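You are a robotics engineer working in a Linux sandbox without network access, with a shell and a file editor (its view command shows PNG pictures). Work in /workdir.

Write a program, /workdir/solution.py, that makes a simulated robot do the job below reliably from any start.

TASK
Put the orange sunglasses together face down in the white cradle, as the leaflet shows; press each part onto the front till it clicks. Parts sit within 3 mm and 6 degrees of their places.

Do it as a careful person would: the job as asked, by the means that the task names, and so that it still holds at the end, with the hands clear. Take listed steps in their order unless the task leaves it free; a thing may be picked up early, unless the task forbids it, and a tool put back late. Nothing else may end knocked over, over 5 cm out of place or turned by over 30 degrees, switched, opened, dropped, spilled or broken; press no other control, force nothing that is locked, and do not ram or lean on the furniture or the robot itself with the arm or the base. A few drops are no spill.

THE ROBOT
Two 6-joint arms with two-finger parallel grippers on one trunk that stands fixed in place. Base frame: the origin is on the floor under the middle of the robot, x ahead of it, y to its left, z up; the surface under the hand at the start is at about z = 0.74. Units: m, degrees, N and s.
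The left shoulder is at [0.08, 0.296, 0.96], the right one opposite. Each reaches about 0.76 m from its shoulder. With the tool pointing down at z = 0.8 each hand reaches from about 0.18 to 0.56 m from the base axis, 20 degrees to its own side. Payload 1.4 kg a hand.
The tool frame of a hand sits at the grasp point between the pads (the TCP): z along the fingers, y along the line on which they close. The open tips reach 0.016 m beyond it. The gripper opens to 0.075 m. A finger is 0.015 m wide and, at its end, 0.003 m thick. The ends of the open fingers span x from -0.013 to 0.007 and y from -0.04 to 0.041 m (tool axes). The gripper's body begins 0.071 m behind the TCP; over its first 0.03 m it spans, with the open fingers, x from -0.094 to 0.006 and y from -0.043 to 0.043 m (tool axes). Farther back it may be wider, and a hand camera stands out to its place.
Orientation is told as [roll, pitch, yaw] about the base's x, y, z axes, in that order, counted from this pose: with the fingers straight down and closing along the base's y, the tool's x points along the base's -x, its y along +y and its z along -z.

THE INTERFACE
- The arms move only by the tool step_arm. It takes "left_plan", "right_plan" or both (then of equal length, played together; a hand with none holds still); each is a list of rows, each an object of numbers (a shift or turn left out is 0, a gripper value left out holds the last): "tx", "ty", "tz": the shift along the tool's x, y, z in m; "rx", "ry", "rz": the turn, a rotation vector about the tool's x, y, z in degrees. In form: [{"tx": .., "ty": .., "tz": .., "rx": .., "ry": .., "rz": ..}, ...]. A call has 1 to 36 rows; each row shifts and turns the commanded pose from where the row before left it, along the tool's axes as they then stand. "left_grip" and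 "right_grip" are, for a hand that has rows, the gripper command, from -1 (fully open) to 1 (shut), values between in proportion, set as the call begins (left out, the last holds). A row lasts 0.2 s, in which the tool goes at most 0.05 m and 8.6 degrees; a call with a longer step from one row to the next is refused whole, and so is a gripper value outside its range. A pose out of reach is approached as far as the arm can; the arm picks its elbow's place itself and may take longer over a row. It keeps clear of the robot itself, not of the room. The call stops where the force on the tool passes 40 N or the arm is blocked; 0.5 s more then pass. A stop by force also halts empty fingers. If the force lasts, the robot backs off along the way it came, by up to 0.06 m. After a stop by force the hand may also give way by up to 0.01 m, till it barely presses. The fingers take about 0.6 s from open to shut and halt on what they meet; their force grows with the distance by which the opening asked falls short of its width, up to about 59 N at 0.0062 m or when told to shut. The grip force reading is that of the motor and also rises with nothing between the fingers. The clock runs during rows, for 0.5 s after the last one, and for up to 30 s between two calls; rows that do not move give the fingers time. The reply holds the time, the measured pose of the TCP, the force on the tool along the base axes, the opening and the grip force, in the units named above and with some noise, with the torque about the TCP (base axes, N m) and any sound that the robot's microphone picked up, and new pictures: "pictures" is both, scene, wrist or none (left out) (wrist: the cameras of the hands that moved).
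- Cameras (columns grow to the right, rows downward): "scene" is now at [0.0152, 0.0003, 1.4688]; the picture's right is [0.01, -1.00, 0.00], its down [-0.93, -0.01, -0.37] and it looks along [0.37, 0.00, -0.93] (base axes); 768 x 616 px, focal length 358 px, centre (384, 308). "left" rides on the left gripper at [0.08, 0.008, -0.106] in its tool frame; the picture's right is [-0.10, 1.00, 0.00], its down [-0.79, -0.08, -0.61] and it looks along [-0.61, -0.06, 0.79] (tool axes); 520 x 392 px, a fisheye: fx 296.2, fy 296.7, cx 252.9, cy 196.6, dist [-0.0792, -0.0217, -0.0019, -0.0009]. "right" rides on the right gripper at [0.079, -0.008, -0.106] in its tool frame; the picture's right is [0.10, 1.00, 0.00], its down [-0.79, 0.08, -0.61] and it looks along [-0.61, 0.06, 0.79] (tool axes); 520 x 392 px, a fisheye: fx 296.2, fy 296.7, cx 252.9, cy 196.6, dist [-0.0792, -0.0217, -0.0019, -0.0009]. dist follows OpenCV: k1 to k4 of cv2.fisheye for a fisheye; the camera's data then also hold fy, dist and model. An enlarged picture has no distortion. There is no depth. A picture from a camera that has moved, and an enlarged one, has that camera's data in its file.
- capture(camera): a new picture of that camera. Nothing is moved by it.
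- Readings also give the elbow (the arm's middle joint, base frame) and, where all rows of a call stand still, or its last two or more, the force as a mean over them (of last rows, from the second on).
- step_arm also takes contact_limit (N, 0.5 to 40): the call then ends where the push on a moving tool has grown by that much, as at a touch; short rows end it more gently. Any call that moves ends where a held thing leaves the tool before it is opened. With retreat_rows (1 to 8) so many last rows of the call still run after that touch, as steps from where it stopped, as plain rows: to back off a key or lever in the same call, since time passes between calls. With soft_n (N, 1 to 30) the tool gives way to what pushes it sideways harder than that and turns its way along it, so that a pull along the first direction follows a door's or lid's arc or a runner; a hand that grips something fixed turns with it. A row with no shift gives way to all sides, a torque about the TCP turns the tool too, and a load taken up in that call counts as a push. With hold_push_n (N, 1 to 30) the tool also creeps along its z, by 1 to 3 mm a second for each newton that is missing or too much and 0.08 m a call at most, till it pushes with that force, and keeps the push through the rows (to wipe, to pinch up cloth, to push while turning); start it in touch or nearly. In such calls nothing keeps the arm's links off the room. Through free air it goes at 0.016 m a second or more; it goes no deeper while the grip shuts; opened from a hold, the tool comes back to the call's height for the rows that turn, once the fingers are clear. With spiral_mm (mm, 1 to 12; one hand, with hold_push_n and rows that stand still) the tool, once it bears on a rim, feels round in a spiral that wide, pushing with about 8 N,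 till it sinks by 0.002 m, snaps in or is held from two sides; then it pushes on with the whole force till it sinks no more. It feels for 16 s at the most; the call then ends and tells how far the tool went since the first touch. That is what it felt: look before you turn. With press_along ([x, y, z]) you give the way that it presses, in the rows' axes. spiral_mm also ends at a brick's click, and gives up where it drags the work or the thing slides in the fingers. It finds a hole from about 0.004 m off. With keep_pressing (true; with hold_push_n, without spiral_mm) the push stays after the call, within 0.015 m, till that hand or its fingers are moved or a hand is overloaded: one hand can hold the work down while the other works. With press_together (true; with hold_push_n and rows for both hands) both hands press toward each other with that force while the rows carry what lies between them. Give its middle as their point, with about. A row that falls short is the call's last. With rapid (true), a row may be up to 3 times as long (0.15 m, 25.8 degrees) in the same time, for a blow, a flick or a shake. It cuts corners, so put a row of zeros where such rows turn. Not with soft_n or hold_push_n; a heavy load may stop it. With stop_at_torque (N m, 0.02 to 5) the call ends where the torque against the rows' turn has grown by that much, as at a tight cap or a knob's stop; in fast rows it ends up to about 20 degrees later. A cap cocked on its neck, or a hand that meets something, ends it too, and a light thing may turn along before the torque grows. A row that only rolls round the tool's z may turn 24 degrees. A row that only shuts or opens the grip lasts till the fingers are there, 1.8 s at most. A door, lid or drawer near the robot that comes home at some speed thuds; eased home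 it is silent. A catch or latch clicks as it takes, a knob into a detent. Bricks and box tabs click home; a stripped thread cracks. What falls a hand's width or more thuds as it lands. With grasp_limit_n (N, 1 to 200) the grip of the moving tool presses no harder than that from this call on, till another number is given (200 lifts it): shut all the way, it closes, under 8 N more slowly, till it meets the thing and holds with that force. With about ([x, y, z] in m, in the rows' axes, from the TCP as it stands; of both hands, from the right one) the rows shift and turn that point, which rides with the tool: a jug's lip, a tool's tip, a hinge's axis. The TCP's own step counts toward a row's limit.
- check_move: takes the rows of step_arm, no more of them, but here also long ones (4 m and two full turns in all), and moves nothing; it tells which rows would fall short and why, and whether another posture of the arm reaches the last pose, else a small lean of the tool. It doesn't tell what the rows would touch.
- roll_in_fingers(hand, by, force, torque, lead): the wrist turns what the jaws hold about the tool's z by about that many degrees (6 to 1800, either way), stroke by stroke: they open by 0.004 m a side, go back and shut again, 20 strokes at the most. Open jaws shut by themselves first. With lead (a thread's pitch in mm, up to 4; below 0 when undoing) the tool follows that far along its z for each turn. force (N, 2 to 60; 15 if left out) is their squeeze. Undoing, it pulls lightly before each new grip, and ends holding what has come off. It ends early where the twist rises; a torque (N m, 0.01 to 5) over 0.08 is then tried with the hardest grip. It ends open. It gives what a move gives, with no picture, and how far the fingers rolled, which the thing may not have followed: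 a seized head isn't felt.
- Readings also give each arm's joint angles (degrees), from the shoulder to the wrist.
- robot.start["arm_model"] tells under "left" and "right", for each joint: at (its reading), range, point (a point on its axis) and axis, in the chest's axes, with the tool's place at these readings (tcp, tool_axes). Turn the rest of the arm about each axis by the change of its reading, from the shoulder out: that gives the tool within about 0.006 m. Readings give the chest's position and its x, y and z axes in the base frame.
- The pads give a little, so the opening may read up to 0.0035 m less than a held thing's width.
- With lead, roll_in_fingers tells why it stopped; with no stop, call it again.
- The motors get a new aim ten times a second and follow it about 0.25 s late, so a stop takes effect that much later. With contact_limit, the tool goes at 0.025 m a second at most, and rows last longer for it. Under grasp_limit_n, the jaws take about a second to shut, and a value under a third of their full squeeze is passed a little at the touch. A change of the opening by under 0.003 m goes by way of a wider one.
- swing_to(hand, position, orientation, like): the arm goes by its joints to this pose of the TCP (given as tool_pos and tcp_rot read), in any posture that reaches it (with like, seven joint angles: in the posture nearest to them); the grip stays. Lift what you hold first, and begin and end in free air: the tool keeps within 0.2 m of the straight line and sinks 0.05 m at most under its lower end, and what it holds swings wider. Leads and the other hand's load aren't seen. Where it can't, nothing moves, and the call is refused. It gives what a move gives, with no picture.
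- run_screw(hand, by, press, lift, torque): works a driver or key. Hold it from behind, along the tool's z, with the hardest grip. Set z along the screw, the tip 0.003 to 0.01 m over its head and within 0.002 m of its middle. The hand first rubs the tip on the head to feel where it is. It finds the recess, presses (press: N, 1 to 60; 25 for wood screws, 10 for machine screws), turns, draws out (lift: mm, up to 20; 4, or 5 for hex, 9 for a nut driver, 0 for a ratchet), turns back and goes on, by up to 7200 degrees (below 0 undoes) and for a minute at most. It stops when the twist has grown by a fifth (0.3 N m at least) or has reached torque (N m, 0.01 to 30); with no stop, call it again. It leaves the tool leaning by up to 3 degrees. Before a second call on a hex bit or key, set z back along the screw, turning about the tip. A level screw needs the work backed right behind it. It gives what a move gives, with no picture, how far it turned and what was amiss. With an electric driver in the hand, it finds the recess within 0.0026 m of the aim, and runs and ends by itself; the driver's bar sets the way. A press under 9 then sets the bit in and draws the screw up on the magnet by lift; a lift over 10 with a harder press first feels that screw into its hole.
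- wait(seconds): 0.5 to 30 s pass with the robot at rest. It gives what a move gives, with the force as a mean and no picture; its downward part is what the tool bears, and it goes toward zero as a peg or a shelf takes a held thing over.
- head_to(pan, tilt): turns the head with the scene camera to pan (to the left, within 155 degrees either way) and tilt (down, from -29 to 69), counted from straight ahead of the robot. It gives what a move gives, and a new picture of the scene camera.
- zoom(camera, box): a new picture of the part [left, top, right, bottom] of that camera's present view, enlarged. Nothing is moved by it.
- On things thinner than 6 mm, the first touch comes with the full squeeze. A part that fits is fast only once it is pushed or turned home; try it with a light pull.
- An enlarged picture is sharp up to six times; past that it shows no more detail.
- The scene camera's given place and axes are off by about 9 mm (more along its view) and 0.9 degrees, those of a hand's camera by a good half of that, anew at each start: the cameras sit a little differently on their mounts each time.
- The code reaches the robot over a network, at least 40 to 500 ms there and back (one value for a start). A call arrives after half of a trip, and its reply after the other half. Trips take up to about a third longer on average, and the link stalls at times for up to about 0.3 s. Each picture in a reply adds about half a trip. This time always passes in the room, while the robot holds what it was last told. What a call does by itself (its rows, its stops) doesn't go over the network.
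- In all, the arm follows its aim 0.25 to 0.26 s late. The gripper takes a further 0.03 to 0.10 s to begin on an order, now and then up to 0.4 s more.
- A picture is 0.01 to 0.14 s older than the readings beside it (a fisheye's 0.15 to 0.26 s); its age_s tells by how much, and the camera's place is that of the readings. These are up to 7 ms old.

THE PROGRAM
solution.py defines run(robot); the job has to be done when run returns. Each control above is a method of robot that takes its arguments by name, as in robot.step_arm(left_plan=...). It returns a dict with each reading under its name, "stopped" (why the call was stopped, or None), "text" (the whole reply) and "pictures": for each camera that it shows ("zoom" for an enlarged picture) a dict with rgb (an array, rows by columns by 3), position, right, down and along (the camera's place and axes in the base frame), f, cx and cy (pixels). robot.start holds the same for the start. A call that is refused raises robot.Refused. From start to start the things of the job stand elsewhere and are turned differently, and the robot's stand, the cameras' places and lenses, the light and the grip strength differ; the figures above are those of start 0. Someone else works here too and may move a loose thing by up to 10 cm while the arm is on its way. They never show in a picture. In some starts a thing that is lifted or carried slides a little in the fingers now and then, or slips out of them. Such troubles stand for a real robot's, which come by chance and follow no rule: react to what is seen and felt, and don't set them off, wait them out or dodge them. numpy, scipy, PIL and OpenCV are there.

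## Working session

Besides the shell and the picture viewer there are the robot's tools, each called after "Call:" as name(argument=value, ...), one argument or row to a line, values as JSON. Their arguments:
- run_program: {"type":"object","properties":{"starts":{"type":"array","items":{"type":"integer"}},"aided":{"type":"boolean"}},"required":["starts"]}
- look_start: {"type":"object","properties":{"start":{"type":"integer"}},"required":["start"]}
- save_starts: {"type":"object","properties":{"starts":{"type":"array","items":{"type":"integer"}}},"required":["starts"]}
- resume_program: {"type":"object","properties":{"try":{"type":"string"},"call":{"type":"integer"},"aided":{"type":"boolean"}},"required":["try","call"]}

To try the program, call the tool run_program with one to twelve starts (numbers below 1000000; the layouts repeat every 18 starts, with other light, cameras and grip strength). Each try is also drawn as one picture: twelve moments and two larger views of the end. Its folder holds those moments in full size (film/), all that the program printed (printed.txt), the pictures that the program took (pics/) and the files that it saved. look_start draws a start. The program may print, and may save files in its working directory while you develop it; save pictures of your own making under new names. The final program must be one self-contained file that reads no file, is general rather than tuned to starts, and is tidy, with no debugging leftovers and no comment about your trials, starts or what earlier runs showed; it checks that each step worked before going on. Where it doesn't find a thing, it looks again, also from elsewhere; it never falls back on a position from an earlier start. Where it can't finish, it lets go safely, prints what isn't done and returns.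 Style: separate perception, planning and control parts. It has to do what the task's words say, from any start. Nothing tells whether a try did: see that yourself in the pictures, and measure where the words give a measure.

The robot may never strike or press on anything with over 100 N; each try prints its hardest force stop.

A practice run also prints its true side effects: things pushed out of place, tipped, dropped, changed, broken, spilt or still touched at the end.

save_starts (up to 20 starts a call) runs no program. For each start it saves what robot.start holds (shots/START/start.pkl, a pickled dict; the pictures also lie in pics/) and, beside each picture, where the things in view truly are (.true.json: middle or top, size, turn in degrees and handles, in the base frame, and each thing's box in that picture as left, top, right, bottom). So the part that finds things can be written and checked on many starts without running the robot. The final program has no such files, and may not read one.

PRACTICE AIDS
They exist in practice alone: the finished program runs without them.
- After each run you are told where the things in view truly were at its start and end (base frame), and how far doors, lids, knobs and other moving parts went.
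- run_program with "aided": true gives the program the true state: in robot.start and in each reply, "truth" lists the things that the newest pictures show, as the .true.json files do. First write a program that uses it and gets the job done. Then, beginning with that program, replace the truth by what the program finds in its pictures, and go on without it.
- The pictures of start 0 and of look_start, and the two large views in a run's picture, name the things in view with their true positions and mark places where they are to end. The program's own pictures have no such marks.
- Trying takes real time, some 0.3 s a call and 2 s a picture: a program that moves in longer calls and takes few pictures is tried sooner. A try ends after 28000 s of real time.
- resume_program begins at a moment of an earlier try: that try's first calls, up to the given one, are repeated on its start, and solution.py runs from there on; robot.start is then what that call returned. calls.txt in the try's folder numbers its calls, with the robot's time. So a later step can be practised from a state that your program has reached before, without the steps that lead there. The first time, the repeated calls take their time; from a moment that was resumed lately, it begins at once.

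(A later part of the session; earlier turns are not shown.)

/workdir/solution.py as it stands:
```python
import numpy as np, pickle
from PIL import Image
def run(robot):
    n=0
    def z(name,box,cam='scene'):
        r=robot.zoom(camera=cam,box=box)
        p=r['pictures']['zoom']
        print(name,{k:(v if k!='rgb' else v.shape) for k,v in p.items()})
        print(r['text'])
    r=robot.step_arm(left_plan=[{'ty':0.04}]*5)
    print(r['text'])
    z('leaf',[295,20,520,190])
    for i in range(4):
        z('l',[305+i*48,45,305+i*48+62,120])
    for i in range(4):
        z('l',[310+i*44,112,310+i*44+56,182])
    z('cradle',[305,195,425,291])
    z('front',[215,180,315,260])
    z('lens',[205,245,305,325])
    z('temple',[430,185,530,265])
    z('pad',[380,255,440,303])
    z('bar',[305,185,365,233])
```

View /workdir/pics/sheet1.png

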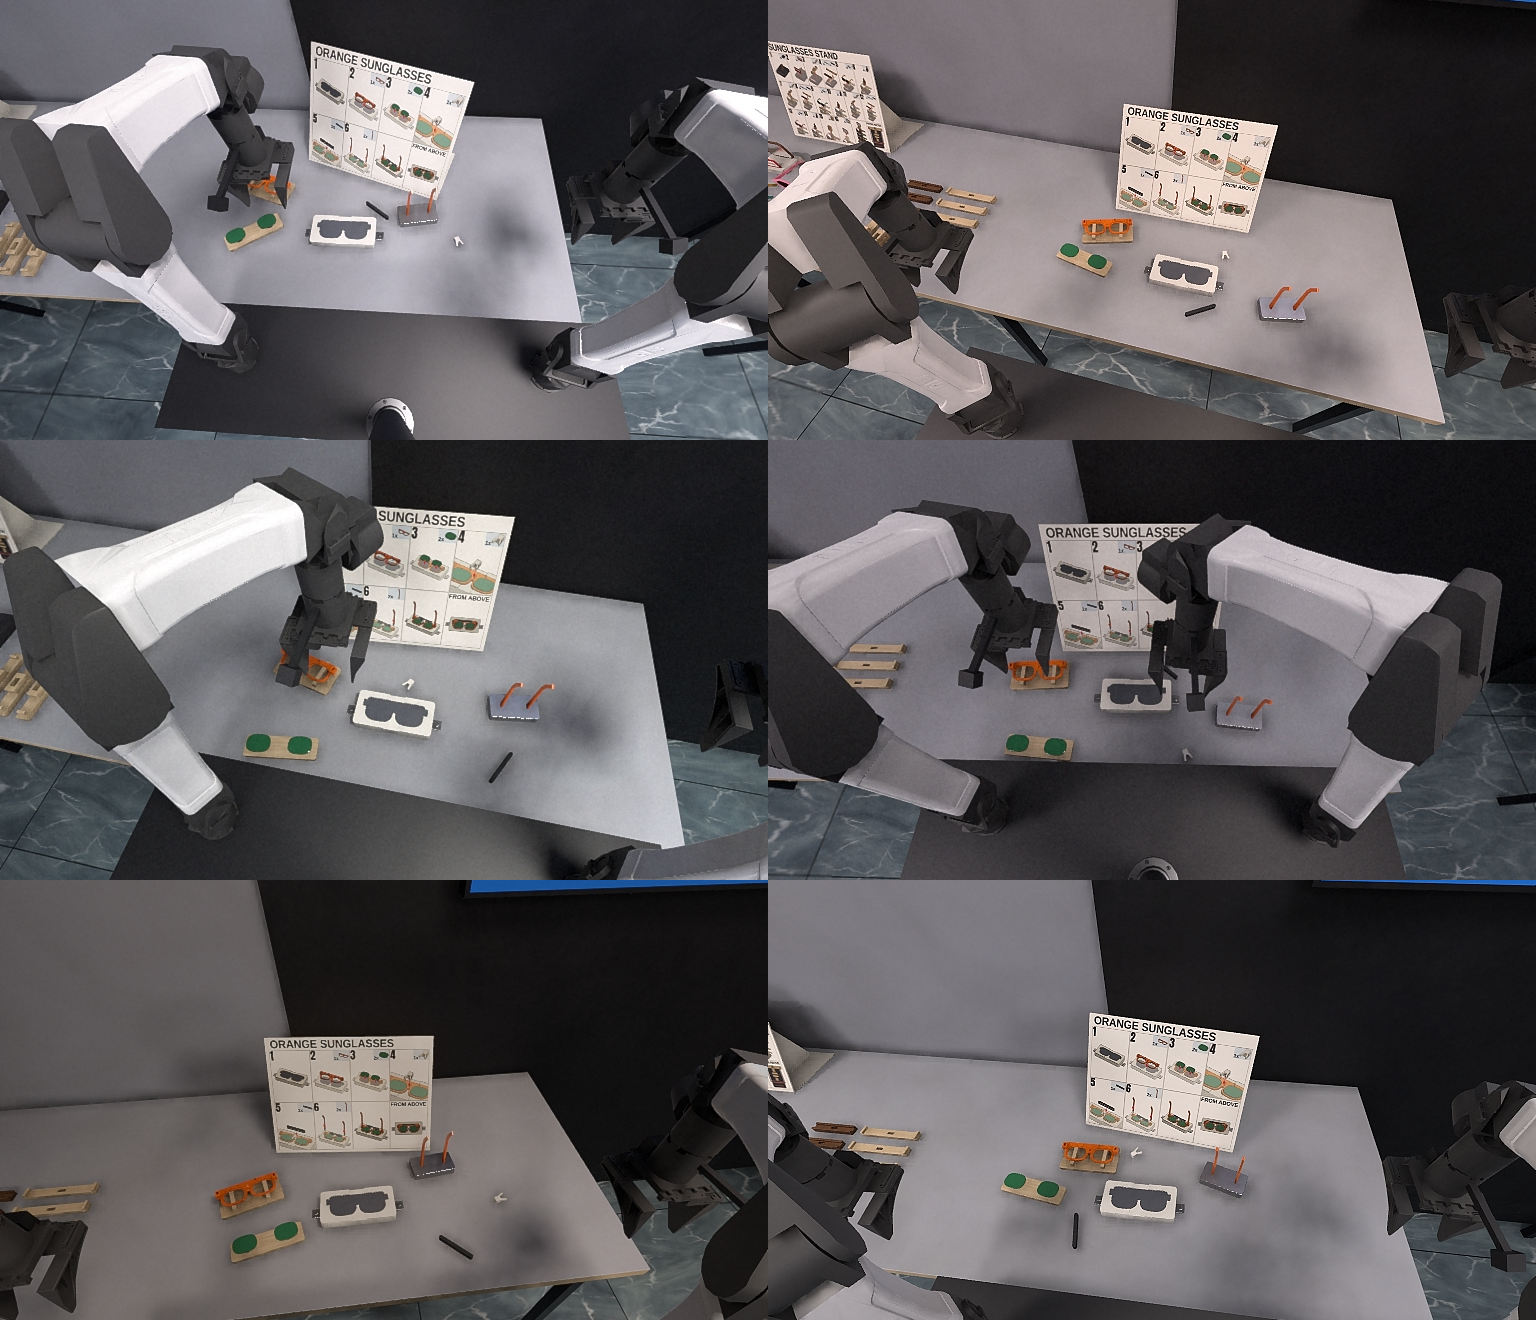

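View /workdir/pics/sheet2.png

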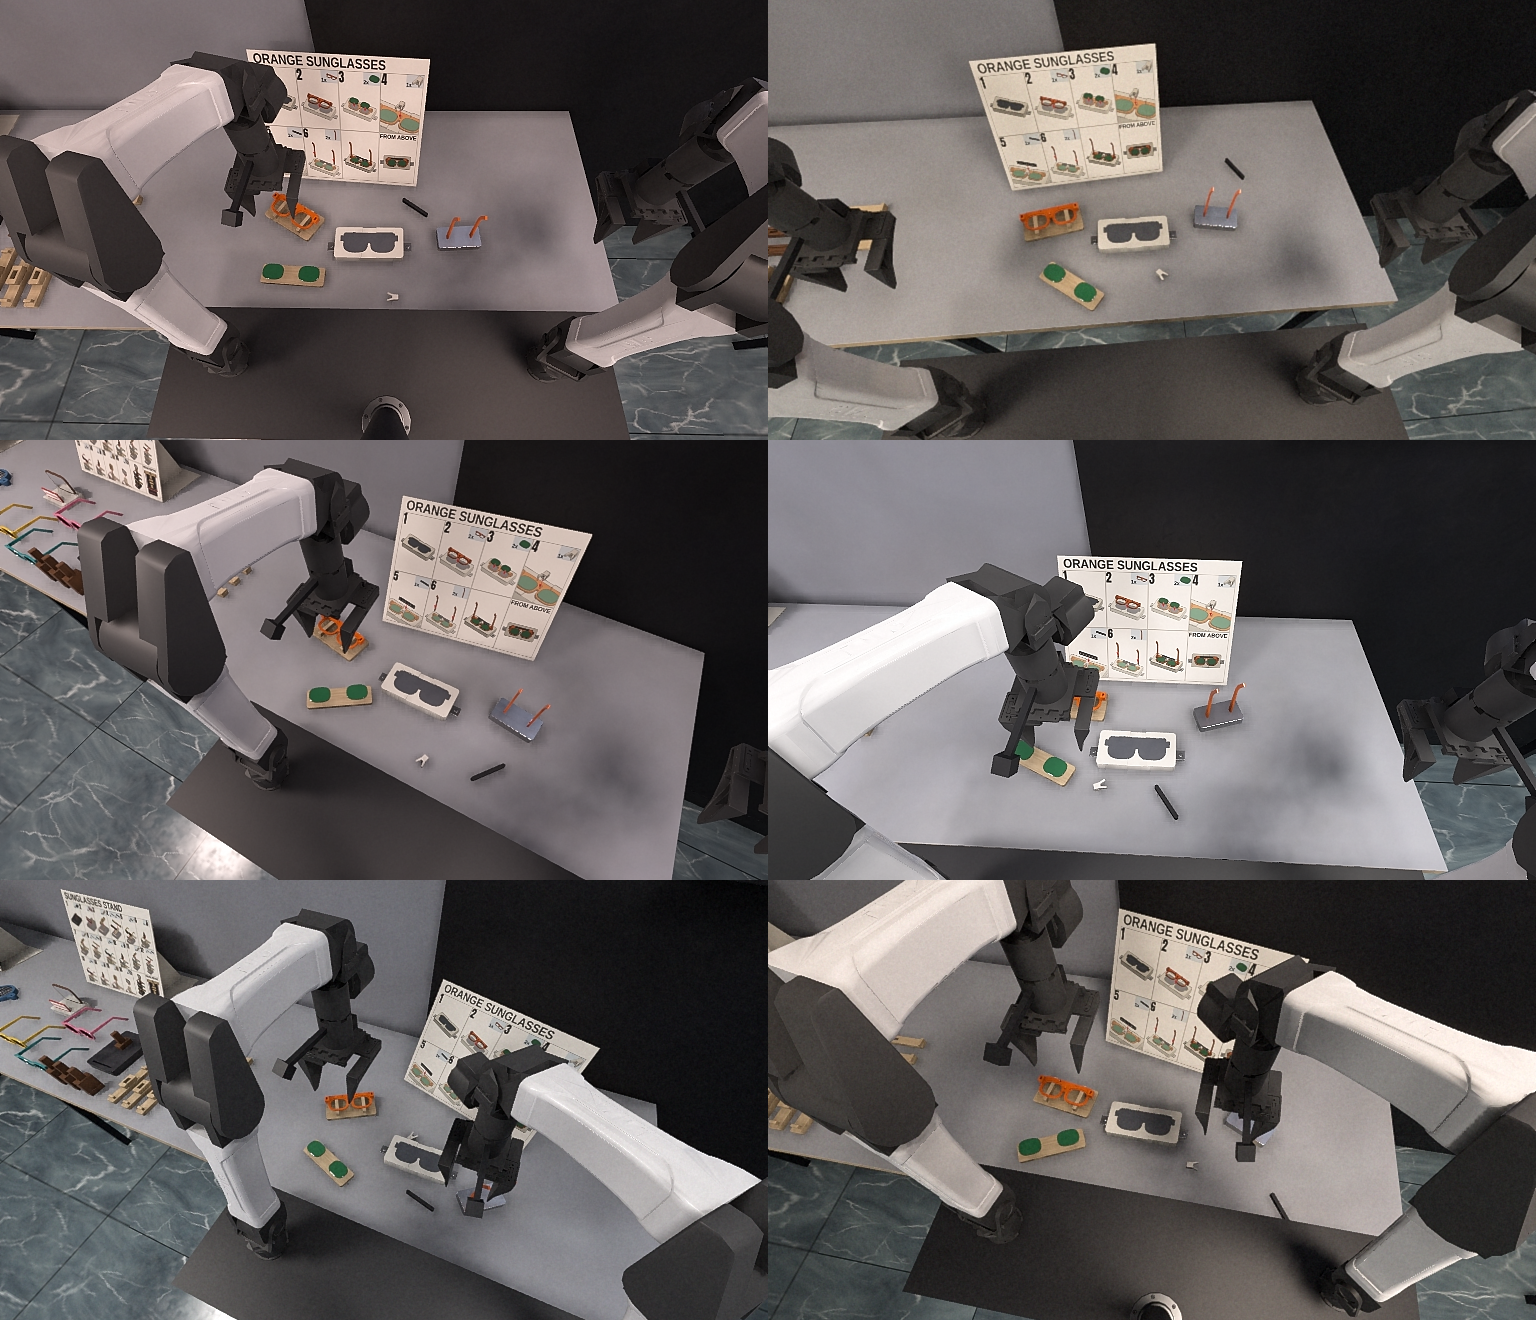

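```bash
cd /workdir; ls runs/003_start0 runs/003_start0/pics; cat runs/003_start0/calls.txt; head -30 runs/003_start0/printed.txt | cut -c1-300
cat > /workdir/tile.py <<'E'
import sys
from PIL import Image
def tile(out, cols, files, scale=1.0):
    ims=[Image.open(f).convert('RGB') for f in files]
    ims=[i.resize((int(i.width*scale),int(i.height*scale)),Image.LANCZOS) for i in ims]
    w=max(i.width for i in ims);h=max(i.height for i in ims)
    rows=(len(ims)+cols-1)//cols
    o=Image.new('RGB',(w*cols,h*rows))
    for k,i in enumerate(ims): o.paste(i,((k%cols)*w,(k//cols)*h))
    o.save(out)
if __name__=='__main__':
    tile(sys.argv[1],int(sys.argv[2]),sys.argv[4:],float(sys.argv[3]))
E
F=(runs/003_start0/pics/*zoom*.png); python3 tile.py pics/t1.png 2 1 ${F[@]:1:4}; python3 tile.py pics/t2.png 2 1 ${F[@]:5:4};  python3 tile.py pics/t3.png 2 1 ${F[@]:9:6}
```

```text
runs/003_start0:
calls.txt
film
film.png
pics
printed.txt
solution.py

runs/003_start0/pics:
000_left.json
000_left.png
000_right.json
000_right.png
000_scene.json
000_scene.png
002_zoom.json
002_zoom.png
003_zoom.json
003_zoom.png
004_zoom.json
004_zoom.png
005_zoom.json
005_zoom.png
006_zoom.json
006_zoom.png
007_zoom.json
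007_zoom.png
008_zoom.json
008_zoom.png
009_zoom.json
009_zoom.png
010_zoom.json
010_zoom.png
011_zoom.json
011_zoom.png
012_zoom.json
012_zoom.png
013_zoom.json
013_zoom.png
014_zoom.json
014_zoom.png
015_zoom.json
015_zoom.png
016_zoom.json
016_zoom.png
1 1.6 s step_arm
2 1.7 s zoom
3 1.9 s zoom
4 2.1 s zoom
5 2.2 s zoom
6 2.4 s zoom
7 2.6 s zoom
8 2.7 s zoom
9 2.9 s zoom
10 3.0 s zoom
11 3.1 s zoom
12 3.3 s zoom
13 3.5 s zoom
14 3.6 s zoom
15 3.8 s zoom
16 3.9 s zoom
time_s: 1.6
left_tool_pos: [0.3239, 0.4324, 0.9993]
left_tcp_rot: [0.8, -0.9, 1.1]
left_ft_force: [-3.3, -1.6, -2.5]
left_ft_torque: [0.0, -0.03, 0.0]
left_opening: 0.0751
left_grip_force: 0.0
left_joint angles: [-23.2, 13.0, 0.0, 85.5, 80.3, 90.4, -22.1]
left_elbow: [0.1329, 0.331, 1.2169]
right_tool_pos: [0.2845, -0.4198, 0.9611]
right_tcp_rot: [-0.2, 0.6, -0.6]
right_ft_force: [0.0, -0.3, -0.7]
right_ft_torque: [0.01, 0.0, 0.0]
right_opening: 0.0751
right_grip_force: 0.1
right_joint angles: [-23.9, 5.5, 0.0, 103.2, 71.8, 90.4, -23.3]
right_elbow: [0.101, -0.3179, 1.2228]
left joints allow a turn about the tool's z of: [90.0, -150.0]
chest position: [0.0, -0.0001, 0.96]
chest axes: [[1.0, 0.0, 0.0], [0.0, 1.0, 0.0], [0.0, 0.0, 1.0]]
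head pan, tilt: [0.3, 68.3]
leaf {'position': array([1.5200e-02, 4.0000e-04, 1.4688e+00]), 'right': array([ 0.005, -1.   ,  0.   ]), 'down': array([-0.9291, -0.0047, -0.3697]), 'along': array([ 0.3697,  0.0019, -0.9292]), 'f': 1222.0, 'cx': 303.8, 'cy': 1000.9, 'age_s': 0.033, 'rgb': (616, 768, 3)}
3.41 times; it has an f, cx and cy of its own
l {'position': array([1.5200e-02, 3.0000e-04, 1.4688e+00]), 'right': array([ 0.005, -1.   ,  0.   ]), 'down': array([-0.9291, -0.0047, -0.3697]), 'along': array([ 0.3697,  0.0019, -0.9292]), 'f': 2940.5, 'cx': 778.2, 'cy': 2160.1, 'age_s': 0.037, 'rgb': (616, 768, 3)}
8.21 times; it has an f, cx and cy of its own
l {'position': array([1.5200e-02, 3.0000e-04, 1.4688e+00]), 'right': array([ 0.005, -1.   ,  0.   ]), 'down': array([-0.9291, -0.0047, -0.3697]), 'along': array([ 0.3697,  0.0019, -0.9292]), 'f': 2940.5, 'cx': 384.0, 'cy': 2160.1, 'age_s': 0.02, 'rgb': (616, 768, 3)}
8.21 times; it has an f, cx and cy of its own
l {'position': array([1.5200e-02, 3.0000e-04, 1.4688e+00]), 'right': array([ 0.005, -1.   ,  0.   ]), 'down': array([-0.9291, -0.0047, -0.3697]), 'along': array([ 0.3697,  0.0019, -0.9292]), 'f': 2940.5, 'cx': -10.2, 'cy': 2160.1, 'age_s': 0.037, 'rgb': (616, 768, 3)}
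8.21 times; it has an f, cx and cy of its own
l {'position': array([1.5200e-02, 3.0000e-04, 1.4688e+00]), 'right': array([ 0.005, -1.   ,  0.   ]), 'down': array([-0.9291, -0.0046, -0.3697]), 'along': array([ 0.3697,  0.0018, -0.9292]), 'f': 2940.5, 'cx': -404.5, 'cy': 2160.1, 'age_s': 0.021, 'rgb': (616, 768, 3)}
```

View /workdir/pics/t1.png

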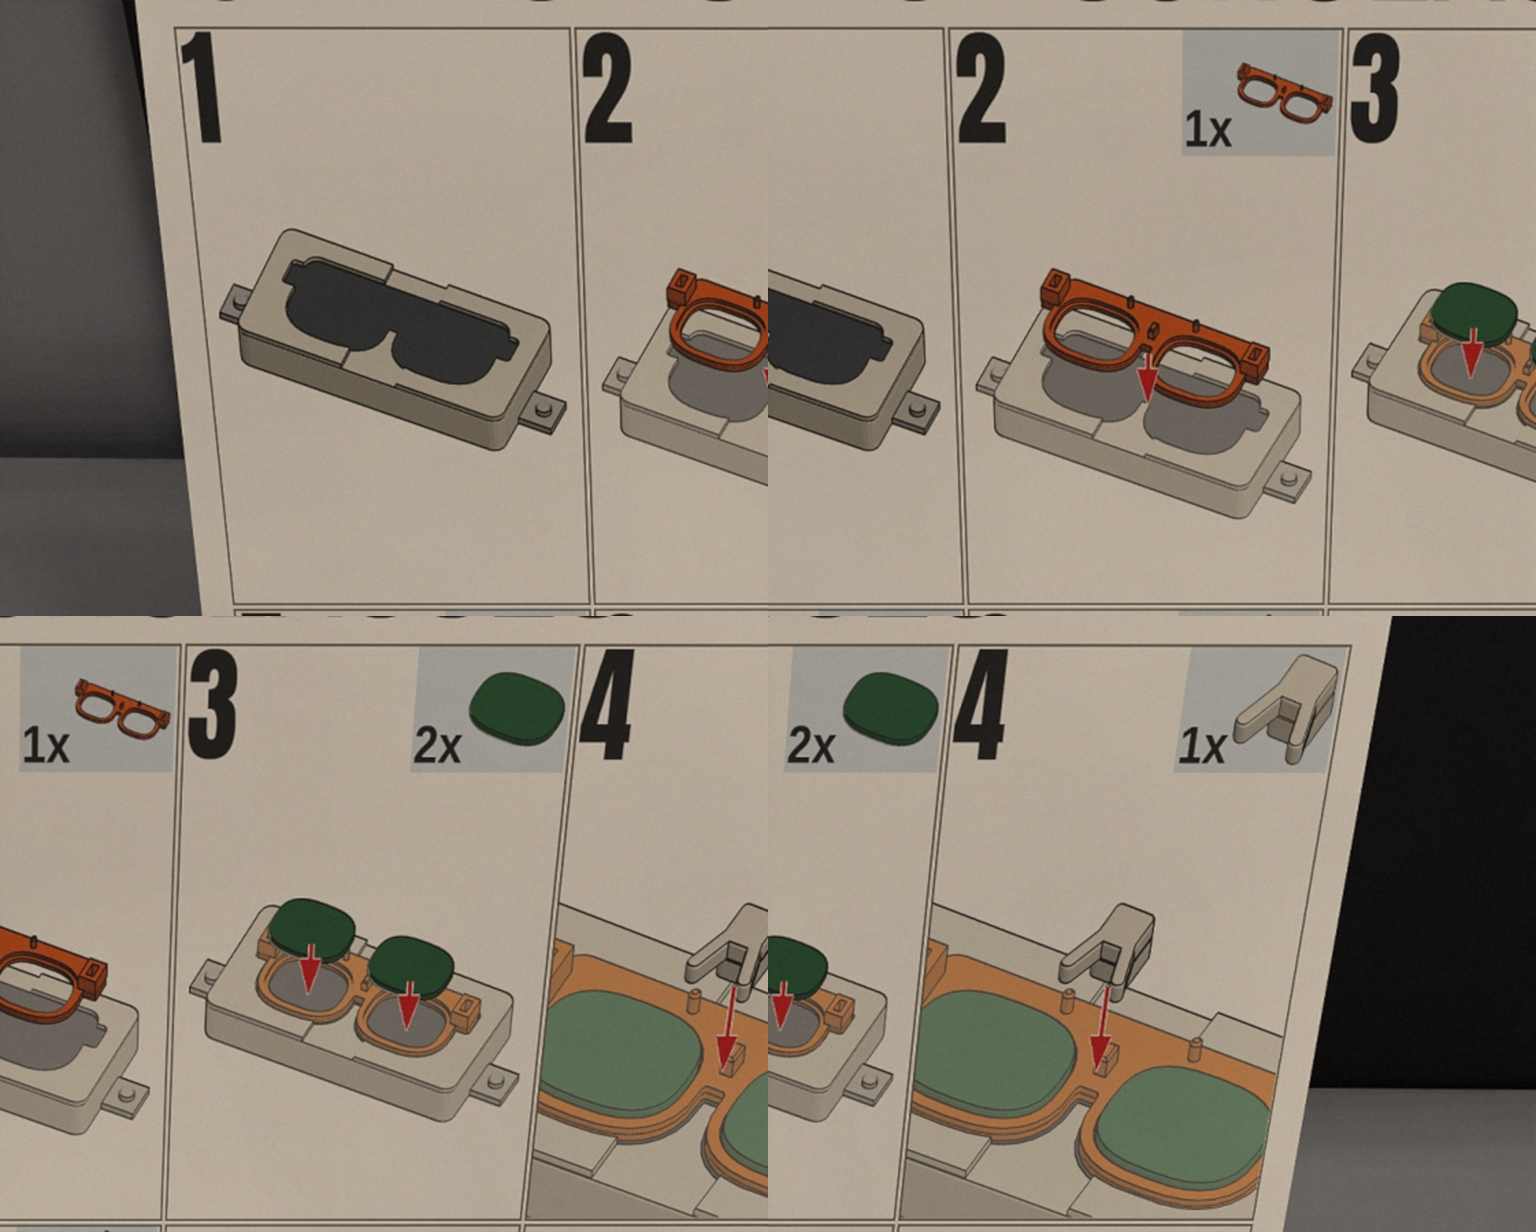

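View /workdir/pics/t2.png

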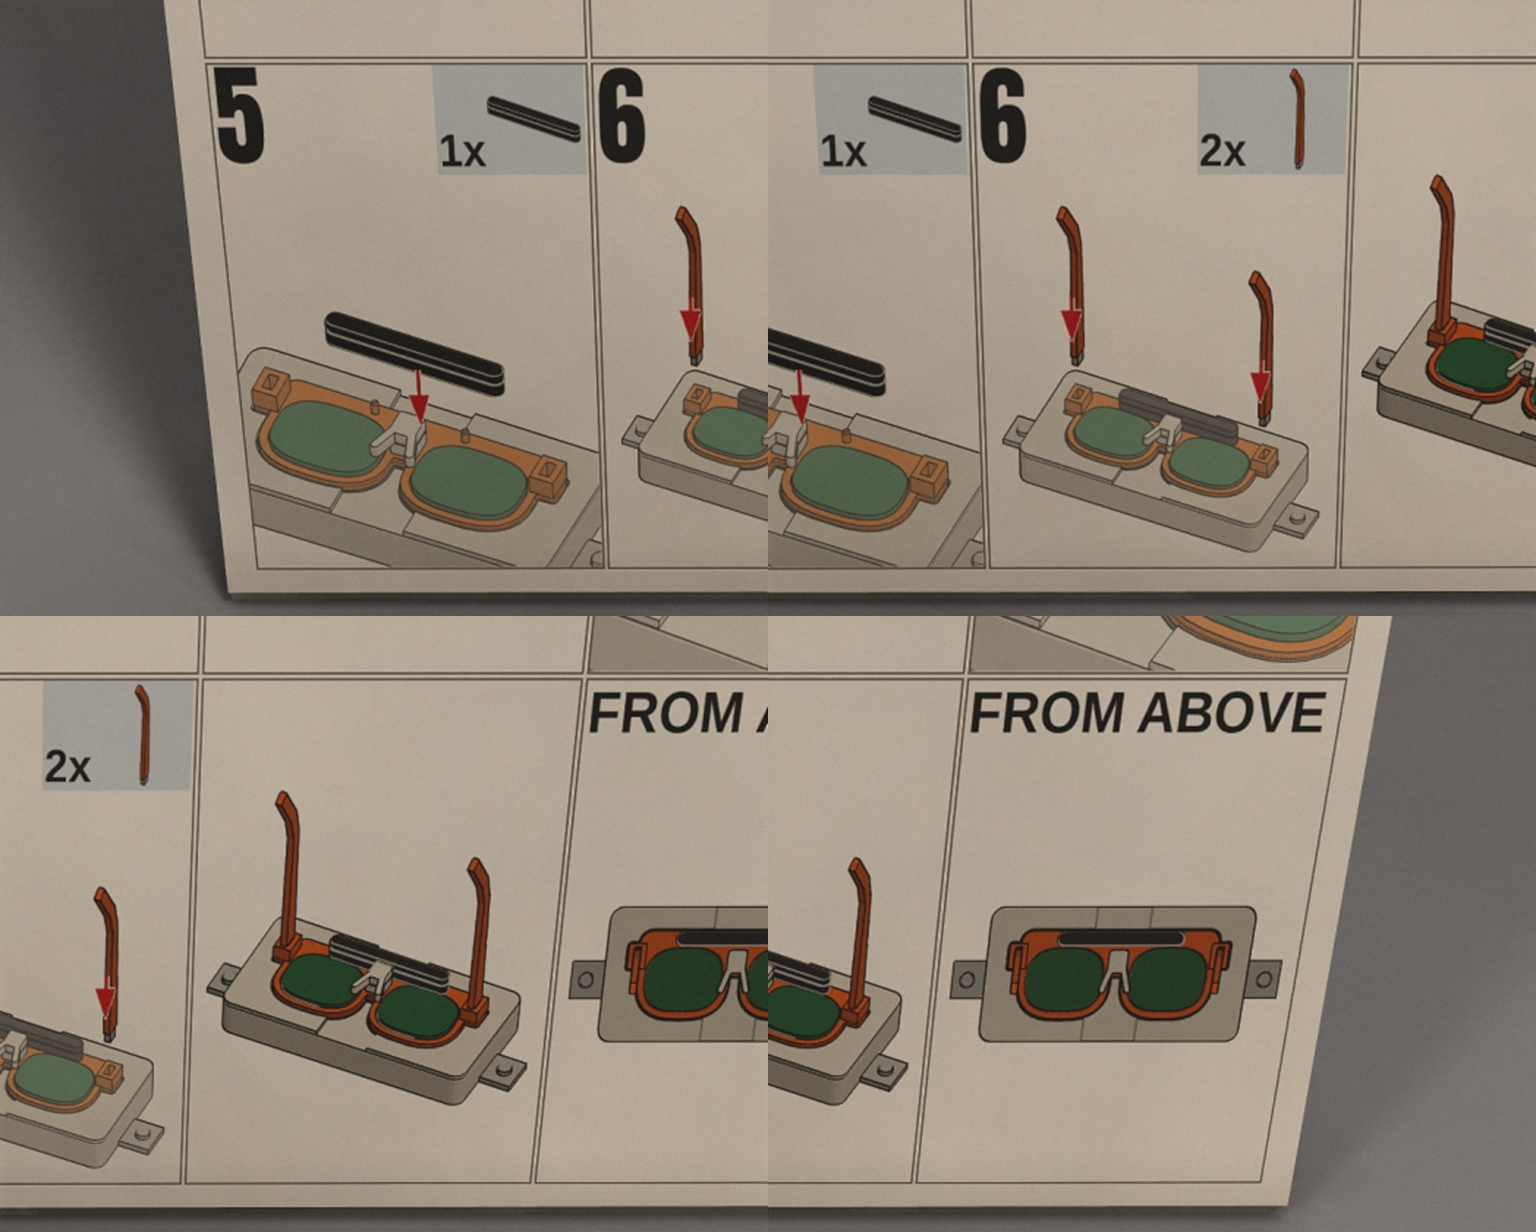

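View /workdir/pics/t3.png

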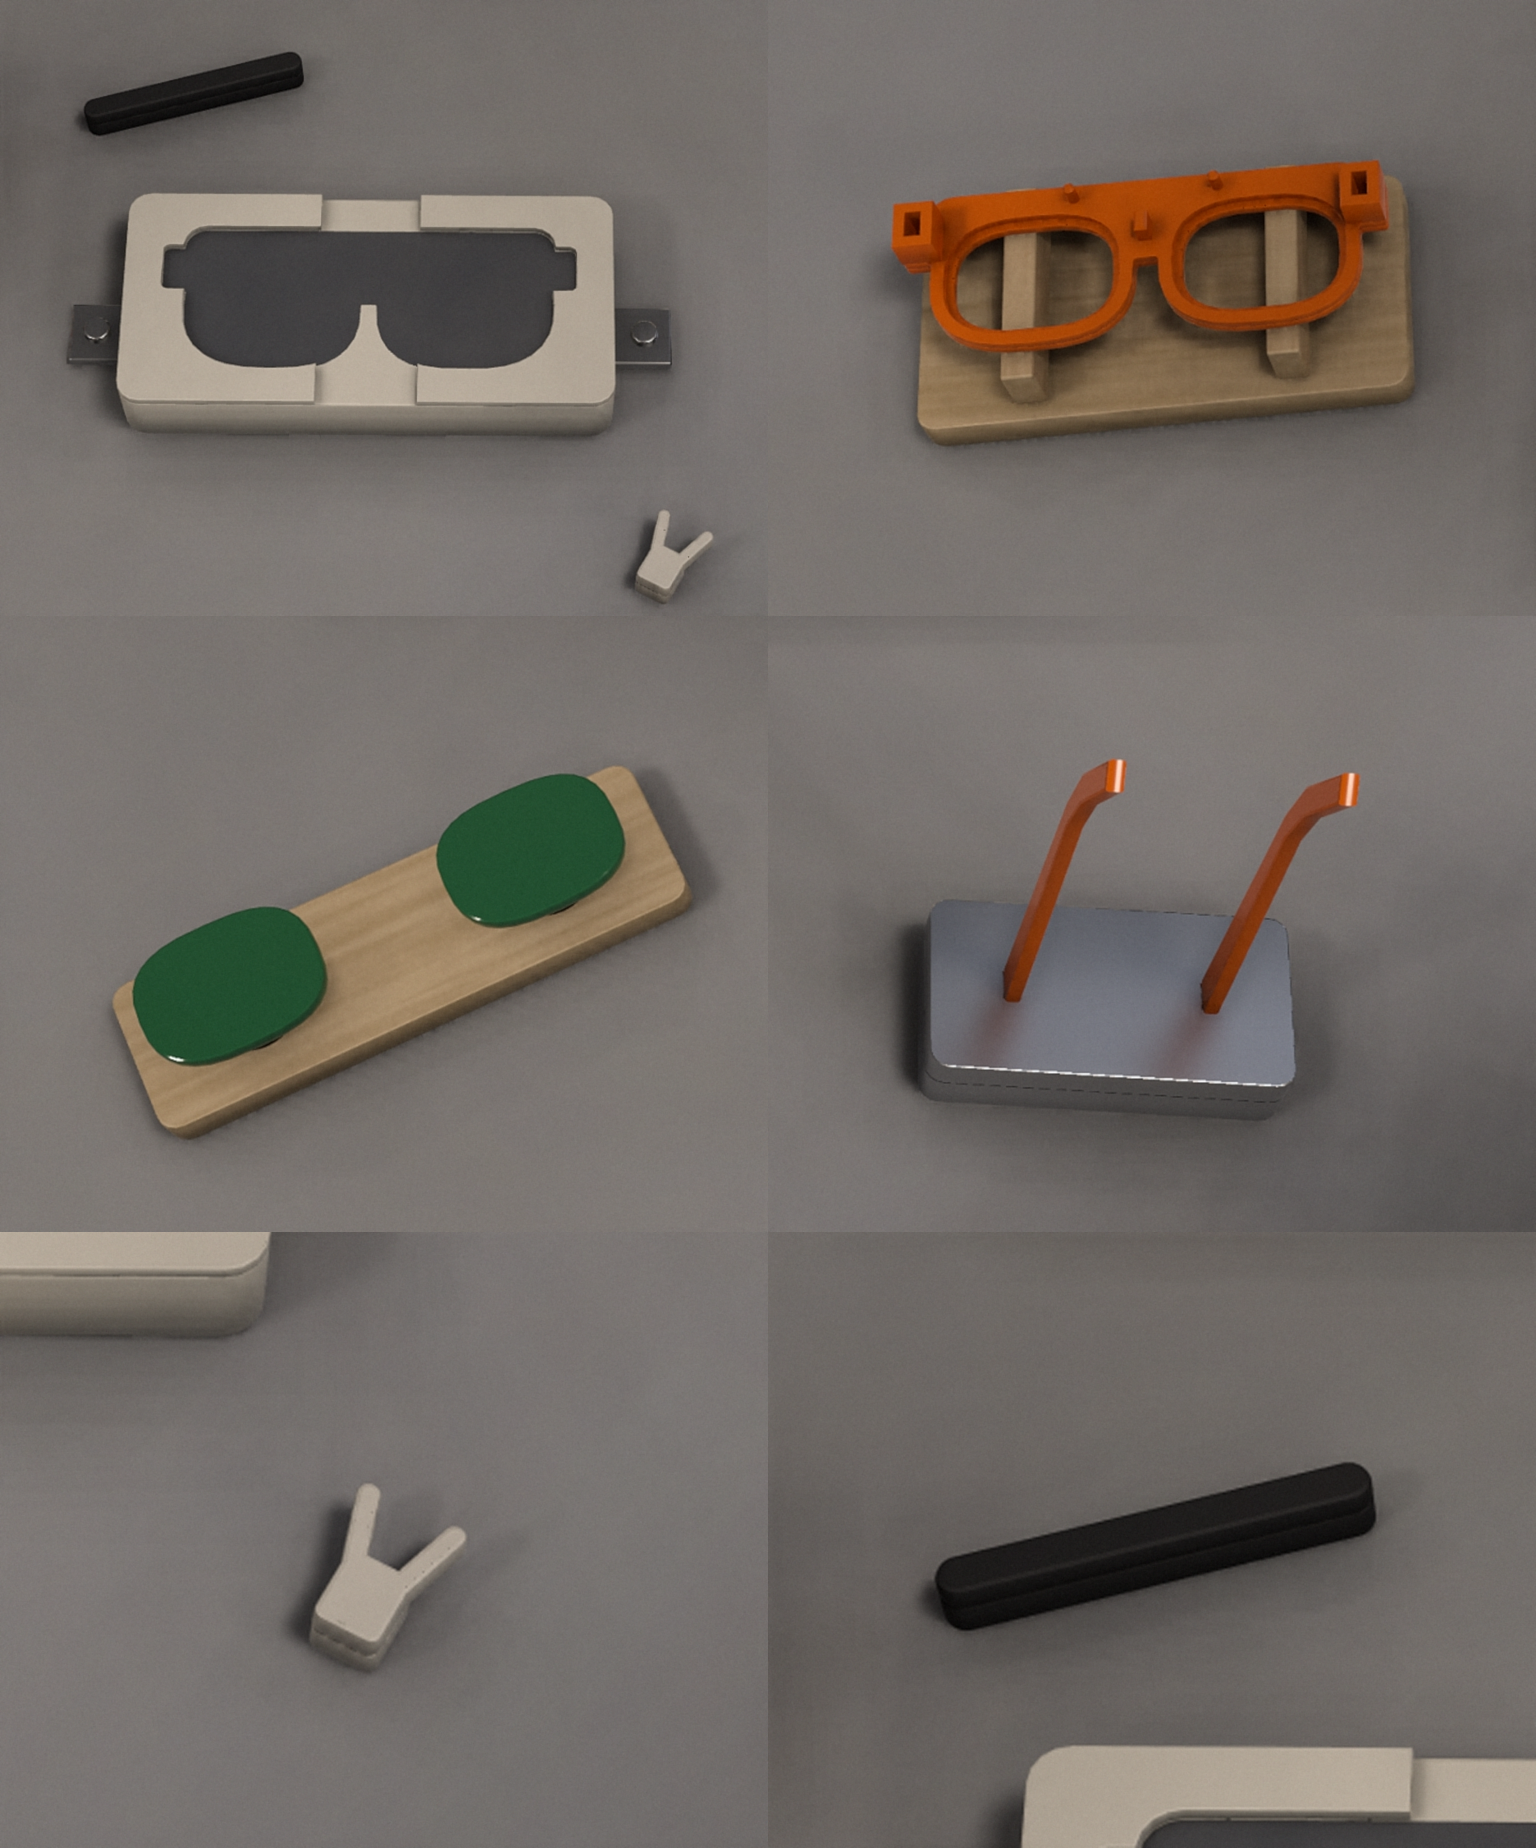

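```bash
mkdir -p /workdir/dev; cd /workdir; cat > dev/base0.py <<'E'
import numpy as np, pickle, os, time
from scipy.spatial.transform import Rotation as Rot
R0=np.diag([-1.,1,-1])
def rpy(r,p,y): return Rot.from_euler('xyz',[r,p,y],degrees=True).as_matrix()@R0
def T_(R,p):
    T=np.eye(4);T[:3,:3]=R;T[:3,3]=p;return T
LOG=[]
class Arm:
    def __init__(s,robot,side):
        s.robot=robot;s.side=side;s.r=robot.start;s.cmd=s.meas()
    def meas(s):
        return T_(rpy(*s.r[s.side+'_tcp_rot']),s.r[s.side+'_tool_pos'])
    def rows(s,A,B,step=0.04,turn=7.5):
        D=np.linalg.inv(A)@B
        rv=Rot.from_matrix(D[:3,:3]).as_rotvec()
        n=max(1,int(np.ceil(max(np.linalg.norm(D[:3,3])/step,np.degrees(np.linalg.norm(rv))/turn))))
        out=[]
        for i in range(n):
            t=Rot.from_rotvec(rv*i/n).as_matrix().T@D[:3,3]/n
            out.append(dict(zip(('tx','ty','tz','rx','ry','rz'),map(float,[*t,*np.degrees(rv/n)]))))
        return out
    def call(s,rows,grip=None,**k):
        a={s.side+'_plan':rows}
        if grip is not None:a[s.side+'_grip']=grip
        s.r=s.robot.step_arm(**a,**k);return s.r
    def go(s,T,step=0.04,**k):
        s.call(s.rows(s.cmd,T,step),**k);s.cmd=T.copy()
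        s.show()
    def show(s,tag=''):
        M=s.meas();e=(M[:3,3]-s.cmd[:3,3])*1e3;er=np.degrees(Rot.from_matrix(M[:3,:3]@s.cmd[:3,:3].T).as_rotvec())
        print(tag,s.side,'t',s.r['time_s'],'pos',np.round(M[:3,3]*1e3,1),'err',np.round(e,1),np.round(er,1),'F',s.r[s.side+'_ft_force'],'q',s.r[s.side+'_joint angles'],s.r['stopped'] or '')
def snap(robot,name,cam,box=None,extra=None):
    r=robot.zoom(camera=cam,box=[float(b) for b in box]) if box is not None else robot.capture(camera=cam)
    p=dict(list(r['pictures'].values())[0]);p['name']=name;p['cam']=cam;p['extra']=extra;p['truth']=r.get('truth')
    LOG.append(p);return p
def save(): pickle.dump(LOG,open('log.pkl','wb'))
E
cat dev/base0.py - > solution.py <<'E'
def run(robot):
    print(os.getcwd(),os.listdir('.'),os.cpu_count())
    L=Arm(robot,'left')
    C=np.array([0.462,0.055,0.765])
    L.go(T_(rpy(0,0,0),C+[0,0,0.12]))
    snap(robot,'c12','left');snap(robot,'c12z','left',[130,60,390,256])
    L.go(T_(rpy(0,0,0),C+[0,0,0.04]))
    print(L.r['text'])
    snap(robot,'c4','left');snap(robot,'c4z','left',[100,30,420,271])
    L.call([{}]*3);L.show('still')
    for ax in range(3):
        for d in [1]*8+[-1]*8:
            T=L.cmd.copy();T[ax,3]+=d*0.0005
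            L.go(T)
    L.call([{}]*4,grip=1);print(L.r['text'])
    snap(robot,'shut','left');snap(robot,'shutz','left',[190,110,330,215])
    snap(robot,'scene','scene');snap(robot,'scenez','scene',[305,175,425,271])
    save()
E
```

```text
(no output)
```

Call:
run_program(
  starts=[0],
  aided=true,
)

```text
start 0: the program ran to its end; ended at 47 s after 60 calls; force stops 0; side effects: none; picture: runs/004_start0/film.png
truly, at the start (base frame, m): frame front middle [0.533, 0.283, 0.771], turned -83.0 degrees; sun lens middle [0.328, 0.321, 0.766], turned -62.0 degrees; sun lens middle [0.371, 0.242, 0.766], turned -62.0 degrees; nose pad middle [0.365, -0.057, 0.746], turned 61.0 degrees; brow bar middle [0.561, 0.12, 0.746], turned 107.0 degrees; temple arm middle [0.478, -0.18, 0.82], turned -94.0 degrees; temple arm middle [0.474, -0.24, 0.82], turned -94.0 degrees; lens holder middle [0.349, 0.281, 0.752], turned -62.0 degrees; frame rest middle [0.53, 0.283, 0.752], turned -83.0 degrees; temple holder middle [0.485, -0.21, 0.75], turned -94.0 degrees
truly, at the end (base frame, m): frame front middle [0.533, 0.283, 0.771], turned -83.0 degrees; sun lens middle [0.328, 0.321, 0.766], turned -62.0 degrees; sun lens middle [0.371, 0.242, 0.766], turned -62.0 degrees; nose pad middle [0.365, -0.057, 0.746], turned 61.0 degrees; brow bar middle [0.561, 0.12, 0.746], turned 107.0 degrees; temple arm middle [0.478, -0.18, 0.82], turned -94.0 degrees; temple arm middle [0.474, -0.24, 0.82], turned -94.0 degrees; frame rest middle [0.53, 0.283, 0.752], turned -83.0 degrees; lens holder middle [0.349, 0.281, 0.752], turned -62.0 degrees; temple holder middle [0.485, -0.21, 0.75], turned -94.0 degrees; leaflet middle [0.752, -0.045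, 0.873], turned -89.0 degrees
 35.4 pos [463.1  55.3 805.7] err [ 1.1  0.3 -1.8] [-0.  -0.2 -0.1] F [-2.6, 2.4, -1.6] q [28.7, 64.4, 0.0, 45.7, 69.7, 90.1, 28.6] 
 left t 36.2 pos [463.3  55.3 806.7] err [ 1.3  0.3 -1.3] [ 0.  -0.2  0. ] F [-3.0, 1.2, -1.7] q [28.7, 64.4, 0.0, 45.4, 69.9, 90.1, 28.6] 
 left t 37.0 pos [463.4  55.2 806.8] err [ 1.4  0.2 -1.7] [ 0.  -0.2  0. ] F [-2.6, 2.1, -0.9] q [28.7, 64.4, 0.0, 45.4, 69.9, 90.1, 28.6] 
 left t 37.8 pos [463.4  55.4 807. ] err [ 1.4  0.4 -2. ] [ 0.  -0.2  0. ] F [-1.2, 1.2, -1.0] q [28.7, 64.4, 0.0, 45.4, 69.9, 90.1, 28.6] 
 left t 38.6 pos [463.4  55.4 807. ] err [ 1.4  0.4 -1.5] [ 0.  -0.2  0. ] F [-1.1, 1.6, -1.9] q [28.7, 64.4, 0.0, 45.4, 69.9, 90.1, 28.6] 
 left t 39.4 pos [463.5  55.5 807. ] err [ 1.5  0.5 -1. ] [ 0.  -0.2  0. ] F [1.2, -0.6, -0.8] q [28.7, 64.4, 0.0, 45.4, 69.9, 90.1, 28.6] 
 left t 40.2 pos [463.5  55.  807. ] err [ 1.5  0.  -0.5] [-0.1 -0.3 -0.1] F [-4.1, 2.7, -0.6] q [28.7, 64.5, 0.0, 45.2, 70.0, 90.1, 28.6] 
 left t 41.0 pos [463.7  55.1 806.9] err [ 1.7  0.1 -0.1] [-0.1 -0.3 -0. ] F [-3.6, 1.2, 0.1] q [28.7, 64.5, 0.0, 45.2, 70.0, 90.1, 28.6] 
 left t 41.8 pos [463.8  55.3 806.7] err [1.8 0.3 0.2] [-0.1 -0.3 -0. ] F [-3.3, 2.3, 0.1] q [28.7, 64.5, 0.0, 45.2, 69.9, 90.1, 28.6] 
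 left t 42.6 pos [463.8  55.3 806.7] err [1.8 0.3 0.7] [-0.1 -0.3 -0. ] F [-3.3, 2.2, 0.7] q [28.7, 64.5, 0.0, 45.2, 69.9, 90.1, 28.6] 
 left t 43.4 pos [463.8  55.4 806.5] err [1.8 0.4 1. ] [-0.1 -0.3 -0. ] F [-1.8, 0.4, 1.4] q [28.7, 64.5, 0.0, 45.3, 69.9, 90.1, 28.6] 
 left t 44.2 pos [464.   55.6 806.4] err [2.  0.6 1.4] [-0.1 -0.3 -0. ] F [-1.8, 0.7, 0.9] q [28.7, 64.5, 0.0, 45.3, 69.9, 90.1, 28.6] 
time_s: 46.0
left_tool_pos: [0.4645, 0.0556, 0.806]
left_tcp_rot: [-0.1, -0.3, 0.0]
left_ft_force: [-2.3, 0.6, 0.8]
left_mean force: [-3.15, 1.63, 0.61]
left_ft_torque: [0.05, 0.0, -0.03]
left_opening: 0.0
left_grip_force: 45.3
left_joint angles: [28.6, 64.7, 0.0, 45.0, 70.0, 90.0, 28.7]
left_elbow: [0.2869, 0.1761, 1.073]
right_tool_pos: [0.2846, -0.4198, 0.9612]
right_tcp_rot: [-0.2, 0.6, -0.6]
right_ft_force: [1.3, 0.0, -0.2]
right_mean force: [0.0, 0.03, 0.05]
right_ft_torque: [0.01, 0.02, -0.01]
right_opening: 0.0751
right_grip_force: 0.1
right_joint angles: [-23.9, 5.5, 0.0, 103.2, 71.8, 90.4, -23.3]
right_elbow: [0.101, -0.3179, 1.2228]
left joints allow a turn about the tool's z of: [150.0, -90.0]
chest position: [0.0, -0.0001, 0.96]
chest axes: [[1.0, 0.0, 0.0], [0.0, 1.0, 0.0], [0.0, 0.0, 1.0]]
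head pan, tilt: [0.3, 68.3]
```

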